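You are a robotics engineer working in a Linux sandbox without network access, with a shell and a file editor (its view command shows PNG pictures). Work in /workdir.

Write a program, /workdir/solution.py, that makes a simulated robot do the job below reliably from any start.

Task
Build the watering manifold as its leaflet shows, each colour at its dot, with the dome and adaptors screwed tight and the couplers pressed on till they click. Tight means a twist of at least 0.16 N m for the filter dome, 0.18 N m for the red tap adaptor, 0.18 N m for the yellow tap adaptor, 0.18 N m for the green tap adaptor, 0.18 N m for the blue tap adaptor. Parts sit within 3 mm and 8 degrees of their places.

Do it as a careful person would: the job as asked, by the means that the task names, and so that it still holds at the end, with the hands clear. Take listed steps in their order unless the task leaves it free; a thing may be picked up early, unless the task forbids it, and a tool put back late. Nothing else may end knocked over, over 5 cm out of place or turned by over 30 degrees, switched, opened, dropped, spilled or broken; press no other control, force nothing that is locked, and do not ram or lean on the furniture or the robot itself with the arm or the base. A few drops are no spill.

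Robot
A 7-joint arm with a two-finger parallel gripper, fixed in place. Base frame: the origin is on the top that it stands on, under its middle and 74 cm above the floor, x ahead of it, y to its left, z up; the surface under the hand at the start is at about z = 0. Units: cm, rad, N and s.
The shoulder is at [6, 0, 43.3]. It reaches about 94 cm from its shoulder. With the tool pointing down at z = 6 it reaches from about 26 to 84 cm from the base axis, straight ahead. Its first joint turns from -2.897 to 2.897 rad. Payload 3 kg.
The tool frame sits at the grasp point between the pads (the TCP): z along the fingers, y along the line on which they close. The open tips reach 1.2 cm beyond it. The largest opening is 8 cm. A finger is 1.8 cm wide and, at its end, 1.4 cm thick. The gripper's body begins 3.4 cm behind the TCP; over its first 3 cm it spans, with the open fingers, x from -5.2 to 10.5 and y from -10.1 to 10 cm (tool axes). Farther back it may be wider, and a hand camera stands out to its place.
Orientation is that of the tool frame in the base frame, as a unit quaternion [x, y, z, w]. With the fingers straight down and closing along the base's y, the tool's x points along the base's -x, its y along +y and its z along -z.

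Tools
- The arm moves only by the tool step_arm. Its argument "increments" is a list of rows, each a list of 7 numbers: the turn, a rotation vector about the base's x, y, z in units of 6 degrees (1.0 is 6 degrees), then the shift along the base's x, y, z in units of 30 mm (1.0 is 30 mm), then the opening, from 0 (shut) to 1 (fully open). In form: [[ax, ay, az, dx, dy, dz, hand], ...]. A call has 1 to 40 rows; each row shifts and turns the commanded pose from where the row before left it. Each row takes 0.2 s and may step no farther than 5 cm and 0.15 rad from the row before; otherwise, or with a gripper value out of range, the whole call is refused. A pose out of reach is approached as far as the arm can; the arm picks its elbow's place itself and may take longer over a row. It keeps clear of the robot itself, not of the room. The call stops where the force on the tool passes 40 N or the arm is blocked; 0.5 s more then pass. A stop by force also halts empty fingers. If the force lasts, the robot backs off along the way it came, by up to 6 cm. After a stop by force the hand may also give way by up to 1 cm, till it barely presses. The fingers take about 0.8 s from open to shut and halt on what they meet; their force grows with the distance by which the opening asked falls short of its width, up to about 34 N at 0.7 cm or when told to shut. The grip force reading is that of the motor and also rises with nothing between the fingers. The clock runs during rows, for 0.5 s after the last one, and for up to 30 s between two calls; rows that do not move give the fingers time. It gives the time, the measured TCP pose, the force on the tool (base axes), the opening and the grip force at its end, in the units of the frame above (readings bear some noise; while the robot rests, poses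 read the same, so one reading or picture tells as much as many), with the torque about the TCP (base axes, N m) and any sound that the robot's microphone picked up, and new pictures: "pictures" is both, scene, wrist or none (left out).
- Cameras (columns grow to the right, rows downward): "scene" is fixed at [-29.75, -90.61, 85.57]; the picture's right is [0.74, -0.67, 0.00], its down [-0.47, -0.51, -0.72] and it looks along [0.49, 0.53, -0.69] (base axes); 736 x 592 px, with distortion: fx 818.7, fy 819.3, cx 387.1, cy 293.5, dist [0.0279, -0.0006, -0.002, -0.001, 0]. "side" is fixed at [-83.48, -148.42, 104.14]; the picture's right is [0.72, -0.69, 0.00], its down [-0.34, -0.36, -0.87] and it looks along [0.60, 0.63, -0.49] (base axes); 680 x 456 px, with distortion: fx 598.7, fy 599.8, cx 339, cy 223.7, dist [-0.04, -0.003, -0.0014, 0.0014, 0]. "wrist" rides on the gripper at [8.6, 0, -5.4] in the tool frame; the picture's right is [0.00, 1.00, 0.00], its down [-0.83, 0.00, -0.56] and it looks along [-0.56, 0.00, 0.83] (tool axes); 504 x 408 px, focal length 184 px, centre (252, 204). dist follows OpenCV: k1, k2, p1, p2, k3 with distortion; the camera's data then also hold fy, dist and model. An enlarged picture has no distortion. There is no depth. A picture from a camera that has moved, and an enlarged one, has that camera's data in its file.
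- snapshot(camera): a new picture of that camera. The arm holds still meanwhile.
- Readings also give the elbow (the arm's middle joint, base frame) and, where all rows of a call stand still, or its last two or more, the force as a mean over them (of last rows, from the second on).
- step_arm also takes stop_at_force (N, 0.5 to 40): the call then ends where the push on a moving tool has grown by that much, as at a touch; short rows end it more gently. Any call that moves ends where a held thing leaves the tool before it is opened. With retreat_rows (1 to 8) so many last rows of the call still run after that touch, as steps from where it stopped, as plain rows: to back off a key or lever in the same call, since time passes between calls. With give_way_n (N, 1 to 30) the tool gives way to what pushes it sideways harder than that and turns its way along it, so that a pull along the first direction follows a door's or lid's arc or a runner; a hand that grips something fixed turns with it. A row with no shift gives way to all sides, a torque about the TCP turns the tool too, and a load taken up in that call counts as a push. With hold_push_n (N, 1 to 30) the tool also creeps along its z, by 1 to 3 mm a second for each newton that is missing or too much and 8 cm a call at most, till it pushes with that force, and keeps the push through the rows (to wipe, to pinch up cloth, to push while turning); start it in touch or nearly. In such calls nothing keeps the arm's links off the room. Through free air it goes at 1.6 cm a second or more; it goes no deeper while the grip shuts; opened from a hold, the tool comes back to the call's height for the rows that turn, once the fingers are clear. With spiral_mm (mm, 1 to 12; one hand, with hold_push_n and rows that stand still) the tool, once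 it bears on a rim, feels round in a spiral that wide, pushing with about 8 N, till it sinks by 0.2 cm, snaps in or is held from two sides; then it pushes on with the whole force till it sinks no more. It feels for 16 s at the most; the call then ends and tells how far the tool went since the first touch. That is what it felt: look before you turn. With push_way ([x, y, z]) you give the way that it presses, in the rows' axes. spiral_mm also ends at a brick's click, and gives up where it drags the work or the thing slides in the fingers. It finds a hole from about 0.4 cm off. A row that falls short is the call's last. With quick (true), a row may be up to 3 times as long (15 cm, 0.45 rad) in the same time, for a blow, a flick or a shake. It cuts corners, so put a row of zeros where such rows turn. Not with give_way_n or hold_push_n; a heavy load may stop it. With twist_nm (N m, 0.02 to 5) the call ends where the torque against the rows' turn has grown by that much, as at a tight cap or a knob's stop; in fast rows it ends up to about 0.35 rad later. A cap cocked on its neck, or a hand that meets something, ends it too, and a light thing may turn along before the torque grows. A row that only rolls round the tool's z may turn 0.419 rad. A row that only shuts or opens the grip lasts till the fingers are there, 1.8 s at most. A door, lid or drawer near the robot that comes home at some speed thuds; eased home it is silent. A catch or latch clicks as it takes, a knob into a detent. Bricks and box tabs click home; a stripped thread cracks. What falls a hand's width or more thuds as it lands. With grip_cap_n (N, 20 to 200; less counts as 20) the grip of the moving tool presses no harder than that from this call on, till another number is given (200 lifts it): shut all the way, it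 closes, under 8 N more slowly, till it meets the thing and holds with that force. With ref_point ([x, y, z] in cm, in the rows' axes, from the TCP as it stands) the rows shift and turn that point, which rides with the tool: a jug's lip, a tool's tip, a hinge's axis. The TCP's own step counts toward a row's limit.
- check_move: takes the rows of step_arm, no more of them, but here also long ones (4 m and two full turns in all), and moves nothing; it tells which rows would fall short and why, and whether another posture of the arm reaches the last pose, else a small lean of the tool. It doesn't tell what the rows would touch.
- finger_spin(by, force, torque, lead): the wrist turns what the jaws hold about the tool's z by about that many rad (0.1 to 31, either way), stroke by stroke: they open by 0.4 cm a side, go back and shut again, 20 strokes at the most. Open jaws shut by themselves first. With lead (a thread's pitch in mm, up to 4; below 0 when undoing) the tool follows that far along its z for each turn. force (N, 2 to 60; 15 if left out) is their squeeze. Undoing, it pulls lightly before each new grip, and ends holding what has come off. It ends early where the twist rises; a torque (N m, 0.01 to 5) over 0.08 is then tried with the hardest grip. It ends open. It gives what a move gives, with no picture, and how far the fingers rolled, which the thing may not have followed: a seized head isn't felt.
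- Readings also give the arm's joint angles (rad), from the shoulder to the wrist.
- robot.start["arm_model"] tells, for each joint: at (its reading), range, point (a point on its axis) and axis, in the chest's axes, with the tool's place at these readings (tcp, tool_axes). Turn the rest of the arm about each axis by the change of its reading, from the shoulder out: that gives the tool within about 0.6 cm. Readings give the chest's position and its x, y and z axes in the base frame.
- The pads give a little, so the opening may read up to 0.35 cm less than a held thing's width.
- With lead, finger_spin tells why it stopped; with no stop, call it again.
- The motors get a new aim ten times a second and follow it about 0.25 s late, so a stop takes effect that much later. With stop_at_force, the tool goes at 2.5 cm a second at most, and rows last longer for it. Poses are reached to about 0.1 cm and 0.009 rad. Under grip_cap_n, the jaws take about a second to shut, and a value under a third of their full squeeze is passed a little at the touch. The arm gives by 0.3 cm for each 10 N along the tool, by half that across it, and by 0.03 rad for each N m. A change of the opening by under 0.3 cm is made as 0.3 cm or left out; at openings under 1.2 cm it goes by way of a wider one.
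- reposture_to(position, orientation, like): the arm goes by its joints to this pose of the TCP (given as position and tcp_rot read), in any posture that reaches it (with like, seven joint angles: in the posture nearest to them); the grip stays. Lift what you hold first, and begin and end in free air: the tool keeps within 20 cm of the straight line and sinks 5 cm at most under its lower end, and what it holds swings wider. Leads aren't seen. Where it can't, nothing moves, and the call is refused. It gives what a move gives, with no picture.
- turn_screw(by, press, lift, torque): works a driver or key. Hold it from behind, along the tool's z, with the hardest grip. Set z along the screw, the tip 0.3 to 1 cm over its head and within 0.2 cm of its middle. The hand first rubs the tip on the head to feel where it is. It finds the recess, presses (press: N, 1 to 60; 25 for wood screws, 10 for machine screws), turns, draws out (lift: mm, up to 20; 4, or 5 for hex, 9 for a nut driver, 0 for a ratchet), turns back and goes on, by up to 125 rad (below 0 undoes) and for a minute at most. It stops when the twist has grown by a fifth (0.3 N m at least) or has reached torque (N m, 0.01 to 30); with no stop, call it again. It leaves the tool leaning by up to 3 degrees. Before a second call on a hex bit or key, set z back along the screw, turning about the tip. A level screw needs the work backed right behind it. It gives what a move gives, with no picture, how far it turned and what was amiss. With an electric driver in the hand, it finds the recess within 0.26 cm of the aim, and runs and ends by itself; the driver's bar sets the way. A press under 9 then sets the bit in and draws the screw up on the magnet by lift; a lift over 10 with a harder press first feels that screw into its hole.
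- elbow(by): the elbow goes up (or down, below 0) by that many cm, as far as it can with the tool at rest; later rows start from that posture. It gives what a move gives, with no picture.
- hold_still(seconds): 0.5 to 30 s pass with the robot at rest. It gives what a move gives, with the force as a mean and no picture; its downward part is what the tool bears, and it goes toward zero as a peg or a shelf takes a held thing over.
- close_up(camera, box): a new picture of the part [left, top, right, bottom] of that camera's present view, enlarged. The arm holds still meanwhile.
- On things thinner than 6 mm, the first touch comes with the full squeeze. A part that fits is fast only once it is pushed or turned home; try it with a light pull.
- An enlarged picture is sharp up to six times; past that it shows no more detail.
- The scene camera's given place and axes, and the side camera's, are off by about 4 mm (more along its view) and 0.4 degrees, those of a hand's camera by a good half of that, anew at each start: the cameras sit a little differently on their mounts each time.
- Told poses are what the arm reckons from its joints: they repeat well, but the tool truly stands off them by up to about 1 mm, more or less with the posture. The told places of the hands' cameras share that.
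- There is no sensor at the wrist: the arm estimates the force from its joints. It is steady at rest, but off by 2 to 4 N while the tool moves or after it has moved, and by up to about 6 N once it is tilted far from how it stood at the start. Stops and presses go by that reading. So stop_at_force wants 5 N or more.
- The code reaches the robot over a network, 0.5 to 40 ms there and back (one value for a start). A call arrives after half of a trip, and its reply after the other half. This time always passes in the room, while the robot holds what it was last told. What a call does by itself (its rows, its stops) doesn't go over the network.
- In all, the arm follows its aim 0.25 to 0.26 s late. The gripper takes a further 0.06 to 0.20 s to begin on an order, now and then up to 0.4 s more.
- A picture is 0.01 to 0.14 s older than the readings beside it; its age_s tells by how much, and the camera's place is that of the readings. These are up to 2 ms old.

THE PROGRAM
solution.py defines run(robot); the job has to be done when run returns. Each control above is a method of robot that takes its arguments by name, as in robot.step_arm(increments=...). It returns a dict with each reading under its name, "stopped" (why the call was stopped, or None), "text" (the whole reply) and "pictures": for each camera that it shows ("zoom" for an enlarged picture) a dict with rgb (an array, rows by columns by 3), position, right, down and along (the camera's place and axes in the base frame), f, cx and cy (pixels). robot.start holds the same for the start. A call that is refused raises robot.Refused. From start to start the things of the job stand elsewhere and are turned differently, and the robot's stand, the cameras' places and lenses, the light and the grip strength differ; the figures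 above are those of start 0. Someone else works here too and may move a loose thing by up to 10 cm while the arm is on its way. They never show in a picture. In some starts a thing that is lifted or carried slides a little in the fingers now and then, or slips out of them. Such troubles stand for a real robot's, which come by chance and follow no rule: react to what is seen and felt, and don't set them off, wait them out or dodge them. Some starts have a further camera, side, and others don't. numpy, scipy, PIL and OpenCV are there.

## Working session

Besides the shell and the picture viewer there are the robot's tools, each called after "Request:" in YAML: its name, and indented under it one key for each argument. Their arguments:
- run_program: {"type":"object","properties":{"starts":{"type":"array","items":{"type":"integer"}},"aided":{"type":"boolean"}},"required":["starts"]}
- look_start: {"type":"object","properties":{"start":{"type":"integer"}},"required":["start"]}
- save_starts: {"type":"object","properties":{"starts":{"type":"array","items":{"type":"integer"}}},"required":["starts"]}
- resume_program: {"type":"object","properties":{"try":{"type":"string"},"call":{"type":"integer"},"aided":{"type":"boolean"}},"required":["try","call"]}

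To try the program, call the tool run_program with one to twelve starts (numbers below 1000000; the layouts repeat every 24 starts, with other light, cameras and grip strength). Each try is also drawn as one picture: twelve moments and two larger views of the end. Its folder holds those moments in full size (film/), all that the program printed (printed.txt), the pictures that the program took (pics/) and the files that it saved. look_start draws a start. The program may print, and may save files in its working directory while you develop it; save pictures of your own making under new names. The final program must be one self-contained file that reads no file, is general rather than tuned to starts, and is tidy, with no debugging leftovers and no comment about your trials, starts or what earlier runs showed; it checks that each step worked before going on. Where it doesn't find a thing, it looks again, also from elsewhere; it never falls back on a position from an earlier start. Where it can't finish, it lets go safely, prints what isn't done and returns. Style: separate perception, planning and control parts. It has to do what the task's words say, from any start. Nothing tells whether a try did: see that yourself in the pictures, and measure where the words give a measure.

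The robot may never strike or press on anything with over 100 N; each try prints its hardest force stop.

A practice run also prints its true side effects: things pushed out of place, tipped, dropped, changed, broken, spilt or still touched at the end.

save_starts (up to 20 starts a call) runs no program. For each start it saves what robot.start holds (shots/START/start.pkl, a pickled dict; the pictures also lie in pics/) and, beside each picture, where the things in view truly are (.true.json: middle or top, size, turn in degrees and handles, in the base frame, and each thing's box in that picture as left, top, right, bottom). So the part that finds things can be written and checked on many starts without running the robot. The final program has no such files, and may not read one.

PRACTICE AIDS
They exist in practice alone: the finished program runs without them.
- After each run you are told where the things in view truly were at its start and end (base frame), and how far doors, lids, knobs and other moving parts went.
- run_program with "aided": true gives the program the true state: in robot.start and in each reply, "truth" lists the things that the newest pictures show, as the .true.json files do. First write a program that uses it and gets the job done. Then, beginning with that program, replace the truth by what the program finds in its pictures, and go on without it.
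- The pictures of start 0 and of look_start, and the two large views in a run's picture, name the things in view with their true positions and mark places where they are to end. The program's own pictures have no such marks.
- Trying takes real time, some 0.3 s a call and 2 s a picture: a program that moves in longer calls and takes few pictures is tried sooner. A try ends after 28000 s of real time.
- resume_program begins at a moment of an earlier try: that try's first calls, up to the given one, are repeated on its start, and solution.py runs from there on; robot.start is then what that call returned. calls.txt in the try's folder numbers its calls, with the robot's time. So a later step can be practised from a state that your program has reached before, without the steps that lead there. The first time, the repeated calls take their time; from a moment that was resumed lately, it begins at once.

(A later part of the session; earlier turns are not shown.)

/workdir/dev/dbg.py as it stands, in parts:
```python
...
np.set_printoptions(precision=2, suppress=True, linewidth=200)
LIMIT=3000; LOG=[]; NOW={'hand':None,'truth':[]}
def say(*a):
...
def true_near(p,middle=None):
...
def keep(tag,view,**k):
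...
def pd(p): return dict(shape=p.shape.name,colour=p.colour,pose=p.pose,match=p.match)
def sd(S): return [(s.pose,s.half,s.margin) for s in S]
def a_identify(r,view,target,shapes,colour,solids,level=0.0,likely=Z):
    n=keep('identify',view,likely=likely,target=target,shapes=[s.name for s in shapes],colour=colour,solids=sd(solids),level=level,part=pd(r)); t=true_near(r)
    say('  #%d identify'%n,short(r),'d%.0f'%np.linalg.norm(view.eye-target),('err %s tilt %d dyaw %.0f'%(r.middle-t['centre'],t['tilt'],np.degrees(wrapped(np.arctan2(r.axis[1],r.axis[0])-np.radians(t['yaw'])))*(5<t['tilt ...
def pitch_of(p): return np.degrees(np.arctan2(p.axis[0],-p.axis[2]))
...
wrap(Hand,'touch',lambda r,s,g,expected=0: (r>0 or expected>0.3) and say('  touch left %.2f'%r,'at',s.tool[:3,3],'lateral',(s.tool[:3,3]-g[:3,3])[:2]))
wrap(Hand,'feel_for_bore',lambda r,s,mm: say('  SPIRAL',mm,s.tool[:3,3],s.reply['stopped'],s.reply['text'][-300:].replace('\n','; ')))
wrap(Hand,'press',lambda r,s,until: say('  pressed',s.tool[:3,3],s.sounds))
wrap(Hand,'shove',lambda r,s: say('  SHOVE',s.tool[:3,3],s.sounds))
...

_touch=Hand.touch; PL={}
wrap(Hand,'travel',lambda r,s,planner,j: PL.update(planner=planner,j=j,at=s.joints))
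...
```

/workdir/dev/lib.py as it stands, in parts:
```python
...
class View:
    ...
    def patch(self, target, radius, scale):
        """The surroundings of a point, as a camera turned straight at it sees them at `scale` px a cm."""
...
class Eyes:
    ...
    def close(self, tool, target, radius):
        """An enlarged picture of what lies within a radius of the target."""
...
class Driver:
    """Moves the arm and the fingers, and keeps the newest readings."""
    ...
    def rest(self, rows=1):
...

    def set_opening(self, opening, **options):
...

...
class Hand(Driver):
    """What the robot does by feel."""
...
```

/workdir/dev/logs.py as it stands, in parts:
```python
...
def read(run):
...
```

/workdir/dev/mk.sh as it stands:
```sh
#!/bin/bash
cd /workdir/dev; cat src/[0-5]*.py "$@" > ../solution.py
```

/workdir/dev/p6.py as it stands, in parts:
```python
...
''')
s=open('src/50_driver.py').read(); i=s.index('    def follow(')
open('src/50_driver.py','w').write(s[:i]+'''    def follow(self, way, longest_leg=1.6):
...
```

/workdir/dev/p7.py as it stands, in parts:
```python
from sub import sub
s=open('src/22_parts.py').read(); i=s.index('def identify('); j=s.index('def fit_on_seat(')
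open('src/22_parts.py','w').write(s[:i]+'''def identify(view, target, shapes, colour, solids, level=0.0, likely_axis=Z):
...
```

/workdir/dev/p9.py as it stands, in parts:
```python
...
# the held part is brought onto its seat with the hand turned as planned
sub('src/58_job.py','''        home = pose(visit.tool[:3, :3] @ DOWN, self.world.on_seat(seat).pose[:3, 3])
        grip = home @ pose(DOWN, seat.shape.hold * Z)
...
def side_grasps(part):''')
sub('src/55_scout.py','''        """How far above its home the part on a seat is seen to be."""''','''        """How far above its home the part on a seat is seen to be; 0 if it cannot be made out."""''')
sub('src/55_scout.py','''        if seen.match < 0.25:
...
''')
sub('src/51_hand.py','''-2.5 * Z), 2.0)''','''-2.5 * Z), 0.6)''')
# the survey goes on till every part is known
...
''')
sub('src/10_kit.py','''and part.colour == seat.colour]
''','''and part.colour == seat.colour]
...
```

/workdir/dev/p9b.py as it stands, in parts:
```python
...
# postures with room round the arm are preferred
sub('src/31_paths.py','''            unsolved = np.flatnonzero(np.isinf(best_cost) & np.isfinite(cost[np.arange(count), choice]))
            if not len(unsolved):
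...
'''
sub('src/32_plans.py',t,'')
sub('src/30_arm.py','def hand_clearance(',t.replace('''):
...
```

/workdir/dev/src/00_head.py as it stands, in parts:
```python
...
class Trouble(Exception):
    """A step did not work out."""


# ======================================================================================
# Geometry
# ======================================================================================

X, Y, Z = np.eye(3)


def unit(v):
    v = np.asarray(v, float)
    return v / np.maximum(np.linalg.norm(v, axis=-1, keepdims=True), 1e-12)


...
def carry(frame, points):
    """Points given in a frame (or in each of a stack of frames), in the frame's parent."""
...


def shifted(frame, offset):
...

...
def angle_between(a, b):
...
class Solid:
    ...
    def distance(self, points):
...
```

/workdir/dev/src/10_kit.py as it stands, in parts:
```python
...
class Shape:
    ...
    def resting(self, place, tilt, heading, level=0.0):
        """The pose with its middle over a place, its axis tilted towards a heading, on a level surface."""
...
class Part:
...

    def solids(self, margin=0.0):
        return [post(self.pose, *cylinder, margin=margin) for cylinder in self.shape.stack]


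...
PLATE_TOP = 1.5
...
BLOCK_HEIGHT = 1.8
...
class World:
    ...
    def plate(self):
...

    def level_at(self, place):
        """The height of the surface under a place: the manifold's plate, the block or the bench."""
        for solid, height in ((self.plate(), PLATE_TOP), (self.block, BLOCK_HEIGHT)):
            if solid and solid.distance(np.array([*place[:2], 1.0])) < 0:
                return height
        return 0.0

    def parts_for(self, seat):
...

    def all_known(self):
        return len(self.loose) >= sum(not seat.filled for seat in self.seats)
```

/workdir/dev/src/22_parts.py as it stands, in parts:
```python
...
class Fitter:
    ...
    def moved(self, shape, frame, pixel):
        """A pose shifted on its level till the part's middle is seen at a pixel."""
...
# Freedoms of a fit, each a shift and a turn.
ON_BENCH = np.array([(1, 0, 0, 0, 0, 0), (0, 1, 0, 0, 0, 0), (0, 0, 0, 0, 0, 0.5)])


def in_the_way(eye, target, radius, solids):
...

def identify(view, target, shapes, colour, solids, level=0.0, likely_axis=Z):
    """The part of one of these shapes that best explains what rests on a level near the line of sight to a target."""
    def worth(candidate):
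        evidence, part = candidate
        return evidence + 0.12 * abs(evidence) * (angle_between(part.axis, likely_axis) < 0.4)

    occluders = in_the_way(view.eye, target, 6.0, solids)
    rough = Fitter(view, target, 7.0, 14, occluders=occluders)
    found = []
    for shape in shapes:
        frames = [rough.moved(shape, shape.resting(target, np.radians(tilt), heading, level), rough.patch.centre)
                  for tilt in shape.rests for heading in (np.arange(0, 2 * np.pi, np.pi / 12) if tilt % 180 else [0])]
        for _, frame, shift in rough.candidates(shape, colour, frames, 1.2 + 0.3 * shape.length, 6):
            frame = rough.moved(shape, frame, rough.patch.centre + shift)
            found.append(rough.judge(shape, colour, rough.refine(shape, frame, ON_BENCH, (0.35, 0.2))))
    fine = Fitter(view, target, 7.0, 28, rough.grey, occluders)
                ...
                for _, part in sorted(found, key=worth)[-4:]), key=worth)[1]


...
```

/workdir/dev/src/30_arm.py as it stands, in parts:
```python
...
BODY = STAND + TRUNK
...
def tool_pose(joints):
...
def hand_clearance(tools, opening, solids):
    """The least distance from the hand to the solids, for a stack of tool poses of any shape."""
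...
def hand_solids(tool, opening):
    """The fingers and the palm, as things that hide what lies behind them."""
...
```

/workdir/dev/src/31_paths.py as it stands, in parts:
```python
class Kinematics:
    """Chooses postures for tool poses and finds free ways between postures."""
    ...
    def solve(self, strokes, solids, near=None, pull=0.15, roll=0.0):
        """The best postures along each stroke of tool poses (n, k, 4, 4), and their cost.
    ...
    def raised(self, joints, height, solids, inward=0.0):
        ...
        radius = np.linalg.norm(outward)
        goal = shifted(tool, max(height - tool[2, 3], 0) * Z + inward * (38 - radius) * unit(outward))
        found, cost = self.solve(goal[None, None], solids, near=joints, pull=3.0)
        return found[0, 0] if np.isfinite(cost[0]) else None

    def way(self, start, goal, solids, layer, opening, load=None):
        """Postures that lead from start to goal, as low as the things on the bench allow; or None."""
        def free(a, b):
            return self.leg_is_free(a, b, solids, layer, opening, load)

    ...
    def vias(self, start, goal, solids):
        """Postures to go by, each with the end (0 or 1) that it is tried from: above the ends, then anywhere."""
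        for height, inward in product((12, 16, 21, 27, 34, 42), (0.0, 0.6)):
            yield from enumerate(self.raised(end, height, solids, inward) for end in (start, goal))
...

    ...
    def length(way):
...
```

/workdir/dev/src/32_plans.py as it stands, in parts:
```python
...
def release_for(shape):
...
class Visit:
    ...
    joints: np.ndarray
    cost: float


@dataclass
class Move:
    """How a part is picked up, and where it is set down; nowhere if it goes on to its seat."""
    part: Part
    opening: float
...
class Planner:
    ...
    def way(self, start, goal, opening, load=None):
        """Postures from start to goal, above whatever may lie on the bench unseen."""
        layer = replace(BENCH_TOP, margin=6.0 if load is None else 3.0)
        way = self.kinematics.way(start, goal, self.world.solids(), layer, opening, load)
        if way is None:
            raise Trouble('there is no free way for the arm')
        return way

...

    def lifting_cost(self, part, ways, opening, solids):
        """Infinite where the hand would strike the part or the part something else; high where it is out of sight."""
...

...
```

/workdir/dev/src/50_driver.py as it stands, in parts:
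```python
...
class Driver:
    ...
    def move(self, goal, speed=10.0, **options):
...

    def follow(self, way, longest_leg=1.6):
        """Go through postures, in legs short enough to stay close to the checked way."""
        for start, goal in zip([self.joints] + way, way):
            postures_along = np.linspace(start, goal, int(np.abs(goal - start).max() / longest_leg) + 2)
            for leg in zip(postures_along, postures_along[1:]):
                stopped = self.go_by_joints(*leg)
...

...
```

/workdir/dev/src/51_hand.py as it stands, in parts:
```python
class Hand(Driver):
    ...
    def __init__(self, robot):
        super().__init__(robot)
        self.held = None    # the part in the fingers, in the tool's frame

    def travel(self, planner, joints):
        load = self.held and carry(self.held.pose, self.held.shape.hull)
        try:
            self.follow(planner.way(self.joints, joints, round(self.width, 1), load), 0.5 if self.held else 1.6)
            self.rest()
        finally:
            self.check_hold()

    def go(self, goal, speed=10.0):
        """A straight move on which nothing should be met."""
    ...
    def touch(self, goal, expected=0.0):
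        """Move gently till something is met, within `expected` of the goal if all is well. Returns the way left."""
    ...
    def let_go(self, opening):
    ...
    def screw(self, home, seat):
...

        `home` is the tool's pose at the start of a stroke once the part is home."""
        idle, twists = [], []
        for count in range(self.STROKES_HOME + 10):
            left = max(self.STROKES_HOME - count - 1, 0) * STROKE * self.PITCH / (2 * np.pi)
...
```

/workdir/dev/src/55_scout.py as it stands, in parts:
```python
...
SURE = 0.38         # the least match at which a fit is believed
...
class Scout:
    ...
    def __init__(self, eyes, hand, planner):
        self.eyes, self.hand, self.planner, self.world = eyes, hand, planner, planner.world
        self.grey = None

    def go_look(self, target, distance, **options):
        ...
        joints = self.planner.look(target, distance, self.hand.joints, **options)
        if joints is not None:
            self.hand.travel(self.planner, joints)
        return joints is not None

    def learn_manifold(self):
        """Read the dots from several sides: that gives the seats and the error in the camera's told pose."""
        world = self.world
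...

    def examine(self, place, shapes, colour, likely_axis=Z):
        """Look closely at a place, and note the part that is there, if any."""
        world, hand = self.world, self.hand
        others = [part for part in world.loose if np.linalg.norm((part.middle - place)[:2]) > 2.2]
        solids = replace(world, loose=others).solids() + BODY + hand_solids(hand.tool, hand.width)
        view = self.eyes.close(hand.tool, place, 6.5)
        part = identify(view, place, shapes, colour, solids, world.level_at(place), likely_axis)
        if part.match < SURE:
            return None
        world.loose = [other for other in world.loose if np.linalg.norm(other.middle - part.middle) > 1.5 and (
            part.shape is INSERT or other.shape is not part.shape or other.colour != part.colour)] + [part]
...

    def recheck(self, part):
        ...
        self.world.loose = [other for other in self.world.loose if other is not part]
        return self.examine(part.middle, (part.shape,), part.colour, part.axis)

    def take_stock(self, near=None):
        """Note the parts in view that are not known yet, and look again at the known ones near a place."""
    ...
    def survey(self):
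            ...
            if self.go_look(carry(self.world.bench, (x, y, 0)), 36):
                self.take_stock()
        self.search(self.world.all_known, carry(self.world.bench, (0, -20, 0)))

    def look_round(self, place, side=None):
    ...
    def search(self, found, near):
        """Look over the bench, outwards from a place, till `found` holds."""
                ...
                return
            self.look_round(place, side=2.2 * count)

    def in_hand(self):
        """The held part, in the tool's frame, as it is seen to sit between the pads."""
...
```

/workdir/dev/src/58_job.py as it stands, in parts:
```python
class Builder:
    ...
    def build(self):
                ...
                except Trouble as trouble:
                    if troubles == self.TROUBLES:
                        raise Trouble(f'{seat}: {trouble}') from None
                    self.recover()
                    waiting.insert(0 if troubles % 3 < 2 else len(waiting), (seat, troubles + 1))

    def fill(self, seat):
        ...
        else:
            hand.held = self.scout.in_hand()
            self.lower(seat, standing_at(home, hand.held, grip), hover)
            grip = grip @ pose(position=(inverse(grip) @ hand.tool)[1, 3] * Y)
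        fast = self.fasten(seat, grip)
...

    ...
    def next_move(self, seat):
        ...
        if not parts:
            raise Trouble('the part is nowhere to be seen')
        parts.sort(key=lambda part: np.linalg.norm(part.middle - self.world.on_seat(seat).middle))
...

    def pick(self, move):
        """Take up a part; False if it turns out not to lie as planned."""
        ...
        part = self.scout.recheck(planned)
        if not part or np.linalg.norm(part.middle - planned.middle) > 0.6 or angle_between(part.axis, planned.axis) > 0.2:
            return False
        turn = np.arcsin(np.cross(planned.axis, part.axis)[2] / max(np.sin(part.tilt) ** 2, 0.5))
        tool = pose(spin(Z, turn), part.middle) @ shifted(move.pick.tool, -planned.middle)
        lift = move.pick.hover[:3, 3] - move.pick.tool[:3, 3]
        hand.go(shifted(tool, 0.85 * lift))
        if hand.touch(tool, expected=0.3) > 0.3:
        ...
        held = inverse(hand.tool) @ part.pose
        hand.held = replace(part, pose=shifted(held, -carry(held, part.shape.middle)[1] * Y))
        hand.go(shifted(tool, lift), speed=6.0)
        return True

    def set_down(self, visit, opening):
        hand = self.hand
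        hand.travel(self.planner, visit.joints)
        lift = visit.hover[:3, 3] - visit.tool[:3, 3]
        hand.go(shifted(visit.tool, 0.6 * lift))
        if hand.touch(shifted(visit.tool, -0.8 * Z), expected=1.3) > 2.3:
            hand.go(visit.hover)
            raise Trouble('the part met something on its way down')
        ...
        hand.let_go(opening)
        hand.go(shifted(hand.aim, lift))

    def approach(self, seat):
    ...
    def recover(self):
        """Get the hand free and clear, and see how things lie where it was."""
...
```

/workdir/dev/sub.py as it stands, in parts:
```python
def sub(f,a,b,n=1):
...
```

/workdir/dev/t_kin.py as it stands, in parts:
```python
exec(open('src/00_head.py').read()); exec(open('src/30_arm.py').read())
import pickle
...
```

```bash
cd /workdir/dev; cp -r src src_026; cat sub.py; cat > e1.py <<'E'
from sub import sub
# --- weights of troubles
sub('src/00_head.py','''    """A step did not work out."""
''','''    """A step did not work out."""
    weight = 1


class Lost(Trouble):
    """A search of the whole bench did not find a part."""
    weight = 3


class NoWay(Trouble):
    """The arm was not moved, as no free way was found for it."""
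''')
sub('src/32_plans.py',"raise Trouble('there is no free way for the arm')","raise NoWay('there is no free way for the arm')")
sub('src/58_job.py','''                    if troubles == self.TROUBLES:
                        raise Trouble(f'{seat}: {trouble}') from None
                    self.recover()
                    waiting.insert(0 if troubles % 3 < 2 else len(waiting), (seat, troubles + 1))
''','''                    if troubles >= self.TROUBLES:
                        raise Trouble(f'{seat}: {trouble}') from None
                    self.recover()
                    others_first = troubles % 3 + trouble.weight >= 3
                    waiting.insert(len(waiting) * others_first, (seat, troubles + trouble.weight))
''')
sub('src/58_job.py',"raise Trouble('the part is nowhere to be seen')","raise Lost('the part is nowhere to be seen')")
sub('src/55_scout.py','''        if joints is not None:
            self.hand.travel(self.planner, joints)
        return joints is not None
''','''        if joints is not None:
            with suppress(NoWay):
                self.hand.travel(self.planner, joints)
                return True
        return False
''')
sub('src/55_scout.py','side=2.2 * count)','side=2.2 * count + self.planner.whim)')
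# --- a part that lies as it was known to
sub('src/10_kit.py','''    def solids(self, margin=0.0):
        return [post''','''    def lies_like(self, other):
        return np.linalg.norm(self.middle - other.middle) < 0.6 and angle_between(self.axis, other.axis) < 0.2

    def solids(self, margin=0.0):
        return [post''')
sub('src/58_job.py','''        if not part or np.linalg.norm(part.middle - planned.middle) > 0.6 or angle_between(part.axis, planned.axis) > 0.2:
''','''        if not (part and part.lies_like(planned)):
''')
sub('src/10_kit.py','''    def level_at(self, place):
        """The height of the surface under a place: the manifold's plate, the block or the bench."""
        for solid, height in ((self.plate(), PLATE_TOP), (self.block, BLOCK_HEIGHT)):
            if solid and solid.distance(np.array([*place[:2], 1.0])) < 0:
                return height
        return 0.0
''','''    def level_at(self, place, reach=0.0):
        """The height of the surface under a place or within reach of it: the plate, the block or the bench."""
        for solid, height in ((self.plate(), PLATE_TOP), (self.block, BLOCK_HEIGHT)):
            if solid and solid.distance(np.array([*place[:2], 0.75])) < reach:
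                return height
        return 0.0
''')
sub('src/10_kit.py','''    def all_known(self):
        return len(self.loose) >= sum(not seat.filled for seat in self.seats)
''','''    def lacks(self, shape, colour):
        """Whether fewer loose parts of a kind are known than there are empty seats for them."""
        seats = [seat for seat in self.seats if seat.shape is shape and seat.colour == colour and not seat.filled]
        return bool(seats) and len(self.parts_for(seats[0])) < len(seats)

    def all_known(self):
        return not any(self.lacks(seat.shape, seat.colour) for seat in self.seats)
''')
sub('src/22_parts.py','''def identify(view, target, shapes, colour, solids, level=0.0, likely_axis=Z):
    """The part of one of these shapes that best explains what rests on a level near the line of sight to a target."""
''','''def identify(view, target, stances, colour, solids, likely_axis=Z):
    """The part that best explains what is near the line of sight to a target.

    It is in one of the stances, each a shape, the tilt of its axis in degrees and the level that it rests on."""
''')
sub('src/22_parts.py','''    for shape in shapes:
        frames = [rough.moved(shape, shape.resting(target, np.radians(tilt), heading, level), rough.patch.centre)
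                  for tilt in shape.rests for heading in (np.arange(0, 2 * np.pi, np.pi / 12) if tilt % 180 else [0])]
''','''    for shape, group in groupby(stances, key=lambda stance: stance[0]):
        frames = [rough.moved(shape, shape.resting(target, np.radians(tilt), heading, level), rough.patch.centre)
                  for _, tilt, level in group for heading in (HEADINGS if tilt % 180 else [0])]
''')
sub('src/22_parts.py','''(0, 0, 0, 0, 0, 0.5)])
''','''(0, 0, 0, 0, 0, 0.5)])
HEADINGS = np.radians(np.arange(0, 360, 15))
''')
sub('src/55_scout.py','''    def examine(self, place, shapes, colour, likely_axis=Z):
        """Look closely at a place, and note the part that is there, if any."""
        world, hand = self.world, self.hand
        others = [part for part in world.loose if np.linalg.norm((part.middle - place)[:2]) > 2.2]
        solids = replace(world, loose=others).solids() + BODY + hand_solids(hand.tool, hand.width)
        view = self.eyes.close(hand.tool, place, 6.5)
        part = identify(view, place, shapes, colour, solids, world.level_at(place), likely_axis)
        if part.match < SURE:
            return None
''','''    def examine(self, place, shapes, colour, known=None):
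        """Look closely at a place, and note the part that is there, if any."""
        world, hand = self.world, self.hand
        others = [part for part in world.loose if np.linalg.norm((part.middle - place)[:2]) > 2.2]
        props = replace(world, loose=others).solids() + BODY
        solids, view = props + hand_solids(hand.tool, hand.width), self.eyes.close(hand.tool, place, 6.5)
        stances = [(shape, tilt, world.level_at(place)) for shape in shapes for tilt in shape.rests]
        part = identify(view, place, stances, colour, solids, known.axis if known else Z)
        missed = [shape for shape in shapes if self.surveyed and world.lacks(shape, colour)]
        if part.match < 0.5 and missed and min(prop.distance(place) for prop in props) < 4:
            stances = list(product(missed, range(0, 181, 15), {0.0, world.level_at(place, reach=3.0)}))
            leaning = identify(view, place, stances, colour, solids, known.axis if known else Z)
            part = leaning if leaning.match > part.match + 0.12 else part
        if part.match < (SURE / 2 if known and part.lies_like(known) else SURE):
            return None
''')
sub('src/55_scout.py','part.colour, part.axis)','part.colour, known=part)')
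sub('src/55_scout.py','''        self.grey = None
''','''        self.grey, self.surveyed = None, False
''')
sub('src/55_scout.py','''                self.take_stock()
        self.search(''','''                self.take_stock()
        self.surveyed = True
        self.search(''')
# --- after a spiral
sub('src/51_hand.py','''        idle, twists = [], []
''','''        self.let_go(release_for(seat.shape))
        if np.linalg.norm((self.tool - self.aim)[:3, 3]) > 0.15:
            self.aim = self.tool
        idle, twists = [], []
''')
# --- low and slow carrying
sub('src/50_driver.py','''    def follow(self, way, longest_leg=1.6):
        """Go through postures, in legs short enough to stay close to the checked way."""
        for start, goal in zip([self.joints] + way, way):
            postures_along = np.linspace(start, goal, int(np.abs(goal - start).max() / longest_leg) + 2)
''','''    def follow(self, way, longest_turn=1.6, longest_shift=np.inf):
        """Go through postures, in legs short enough to stay close to the checked way."""
        for start, goal in zip([self.joints] + way, way):
            shift = Kinematics.length(tool_pose(np.linspace(start, goal, 12))[:, :2, 3])
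            legs = int(max(np.abs(goal - start).max() / longest_turn, shift / longest_shift)) + 1
            postures_along = np.linspace(start, goal, legs + 1)
''')
sub('src/51_hand.py','''        load = self.held and carry(self.held.pose, self.held.shape.hull)
        try:
            self.follow(planner.way(self.joints, joints, round(self.width, 1), load), 0.5 if self.held else 1.6)
''','''        """Go to a posture; with a part in short legs, so that it is not flung if it slips."""
        load = self.held and carry(self.held.pose, self.held.shape.hull)
        try:
            self.follow(planner.way(self.joints, joints, round(self.width, 1), load), *(0.5, 4.0) * bool(self.held))
''')
sub('src/32_plans.py','margin=6.0 if load is None else 3.0)','margin=6.0 if load is None else 0.5)')
sub('src/31_paths.py','product((12, 16, 21, 27, 34, 42)','product((6.5, 8, 10, 13, 16, 21, 27, 34, 42)')
sub('src/31_paths.py','''        goal = shifted(tool, max(height - tool[2, 3], 0) * Z + inward * (38 - radius) * unit(outward))
        found, cost = self.solve(goal[None, None], solids, near=joints, pull=3.0)
        return found[0, 0] if np.isfinite(cost[0]) else None
''','''        goal = shifted(tool, max(height - tool[2, 3], 0) * Z + inward * (38 - radius) * unit(outward))
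        return self.nearest(joints, goal, solids)

    def nearest(self, joints, tool, solids):
        """A posture for a pose of the tool, near the given one; or None."""
        found, cost = self.solve(tool[None, None], solids, near=joints, pull=3.0)
        return found[0, 0] if np.isfinite(cost[0]) else None
''')
sub('src/32_plans.py','''    def lifting_cost(self''','''    def low_hover(self, visit, opening):
        """The visit with its hover at half the height if there is room, so that a part that slips does not fall far."""
        solids, hover = self.world.solids(), (visit.tool + visit.hover) / 2
        joints = self.kinematics.nearest(visit.joints, hover, solids)
        if joints is None or np.abs(joints - visit.joints).max() > 0.4 or hand_clearance(hover, opening, solids + BODY) < 1.5:
            return visit
        return replace(visit, hover=hover, joints=joints)

    def lifting_cost(self''')
sub('src/32_plans.py','''    cost: float

''','''    cost: float

    @property
    def lift(self):
        return self.hover[:3, 3] - self.tool[:3, 3]

''')
sub('src/58_job.py','''        lift = move.pick.hover[:3, 3] - move.pick.tool[:3, 3]
''','''        lift = move.pick.lift
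''')
sub('src/58_job.py','''        hand.held = replace(part, pose=shifted(held, -carry(held, part.shape.middle)[1] * Y))
        hand.go(shifted(tool, lift), speed=6.0)
''','''        hand.take(replace(part, pose=shifted(held, -carry(held, part.shape.middle)[1] * Y)))
        hand.go(shifted(tool, self.planner.low_hover(move.pick, move.opening).lift if move.place else lift), speed=6.0)
''')
sub('src/58_job.py','''        hand.travel(self.planner, visit.joints)
        lift = visit.hover[:3, 3] - visit.tool[:3, 3]
        hand.go(shifted(visit.tool, 0.6 * lift))
        if hand.touch(shifted(visit.tool, -0.8 * Z), expected=1.3) > 2.3:
''','''        hand.travel(self.planner, self.planner.low_hover(visit, opening).joints)
        if hand.touch(shifted(visit.tool, -0.8 * Z), expected=1.3) > 2.3 and not hand.has_slid():
''')
sub('src/58_job.py','''        hand.go(shifted(hand.aim, lift))
''','''        hand.go(shifted(hand.aim, visit.lift))
''')
sub('src/58_job.py','''        else:
            hand.held = self.scout.in_hand()
''','''        elif hand.has_slid():
            raise Trouble('the part has slid in the fingers')
        else:
            hand.held = self.scout.in_hand()
''')
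sub('src/51_hand.py','''        self.held = None    # the part in the fingers, in the tool's frame
''','''        self.held = None    # the part in the fingers, in the tool's frame
        self.taken_at = 0.0  # the width at which it was taken

    def take(self, part):
        self.held, self.taken_at = part, self.width

    def has_slid(self):
        return abs(self.width - self.taken_at) > 0.3
''')
E
python e1.py; grep -h "in hand" ../runs/02[56]*/trace.txt | sed 's/.* w\([0-9.]*\).*/\1/' | sort -n | uniq -c | tr '\n' ' '; python - <<'E'
import glob,re
# width at pick vs at the seat
for f in sorted(glob.glob('/workdir/runs/02[56]*/trace.txt')):
    w=None
    for l in open(f):
        if ' picked w' in l: w=float(l.split()[-1])
        if 'in hand' in l:
            v=float(re.search(r' w([\d.]+)',l).group(1))
            if abs(v-w)>0.06: print(f[14:26],w,l[:170].strip())
E
```

```text
def sub(f,a,b,n=1):
    f='/workdir/dev/'+f
    s=open(f).read(); assert s.count(a)>=1,(f,a); open(f,'w').write(s.replace(a,b) if n==0 else s.replace(a,b,n))
      2 1.12       1 1.13      12 1.15      14 1.16       2 1.17      16 1.18      20 1.19       1 1.20       2 2.45       1 2.46       9 2.48       3 2.50       2 2.51       1 2.52       1 2.54       2 2.55       7 2.56      12 2.57      28 2.58      13 2.59       1 2.61       1 3.02       3 3.03      10 3.04       8 3.05       4 3.06       3 3.07       6 3.08       1 3.09       8 3.10       2 3.11       4 3.12       9 3.13       8 3.14       1 3.15       1 4.70       2 4.71       4 4.72       1 4.74       2 4.75       1 4.76       1 4.78       5 4.79       1 4.80 026_start31/ 2.69 1175.5   #78 in hand thought [-0.08  0.    0.79] seen [0. 0. 0.] pitch -0.2 m0.61 w2.58 true [ 0.2  -0.02 -0.06] tilt 0
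```

```bash
cd /workdir/dev; python - <<'E'
s=open('dbg.py').read()
s=s.replace('''def a_identify(r,view,target,shapes,colour,solids,level=0.0,likely=Z):
    n=keep('identify',view,likely=likely,target=target,shapes=[s.name for s in shapes],colour=colour,solids=sd(solids),level=level,part=pd(r)); t=true_near(r)
    say('  #%d identify'%n,''','''def a_identify(r,view,target,stances,colour,solids,likely=Z):
    n=keep('identify',view,likely=likely,target=target,stances=[(s.name,a,b) for s,a,b in stances],shapes=list(dict.fromkeys(s[0].name for s in stances)),colour=colour,solids=sd(solids),level=stances[0][2],part=pd(r)); t=true_near(r)
    say('  #%d %s'%(n,'identify' if len(stances)<12 else 'LEANING'),''')
s=s[:s.index('_touch=Hand.touch')]
s=s.replace("LIMIT=3000","LIMIT=3600")
s=s.replace("s.reply['stopped'],s.reply['text'][-300:].replace('\\n','; ')))","str(s.reply['stopped'])[:40],s.force))")
open('dbg.py','w').write(s)
E
cat > drop.py <<'E'

# ---- stress: drop parts on the way ----
DROP={'n':None,'rng':None}
_follow=Driver.follow; _leg=Driver.go_by_joints
def follow(s,way,a=1.6,b=np.inf):
    if DROP['rng'] is None: DROP['rng']=np.random.default_rng(int(abs(s.joints.sum())*1e4))
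    R=DROP['rng']; DROP['n']=None
    if getattr(s,'held',None):
        N=sum(int(max(np.abs(g-t).max()/a,Kinematics.length(tool_pose(np.linspace(t,g,12))[:,:2,3])/b))+1 for t,g in zip([s.joints]+way,way))
        top=tool_pose(way[-1])[2,3]>12
        if R.random()<(0.3 if top else 0.2): DROP['n']=int(N*R.random()**(0.7 if top else 1))
        say('  carry legs',N,'vias',len(way)-1,'z',np.array([tool_pose(j)[2,3] for j in [s.joints]+way]))
    return _follow(s,way,a,b)
def leg(s,a,b):
    if DROP['n'] is not None:
        DROP['n']-=1
        if DROP['n']<0:
            DROP['n']=None; say('  DROP',s.held.shape.name,s.held.colour,s.tool[:3,3]); s.set_opening(min(s.width+2,8)); s.rest(2); s.set_opening(0.0); s.held=None
            raise Trouble('the part slipped out of the fingers (test)')
    return _leg(s,a,b)
Driver.follow=follow; Driver.go_by_joints=leg
E
./mk.sh dbg.py drop.py; python -c "
import sys; sys.path.insert(0,'/workdir'); import solution; print('ok')"
```

```text
ok
```

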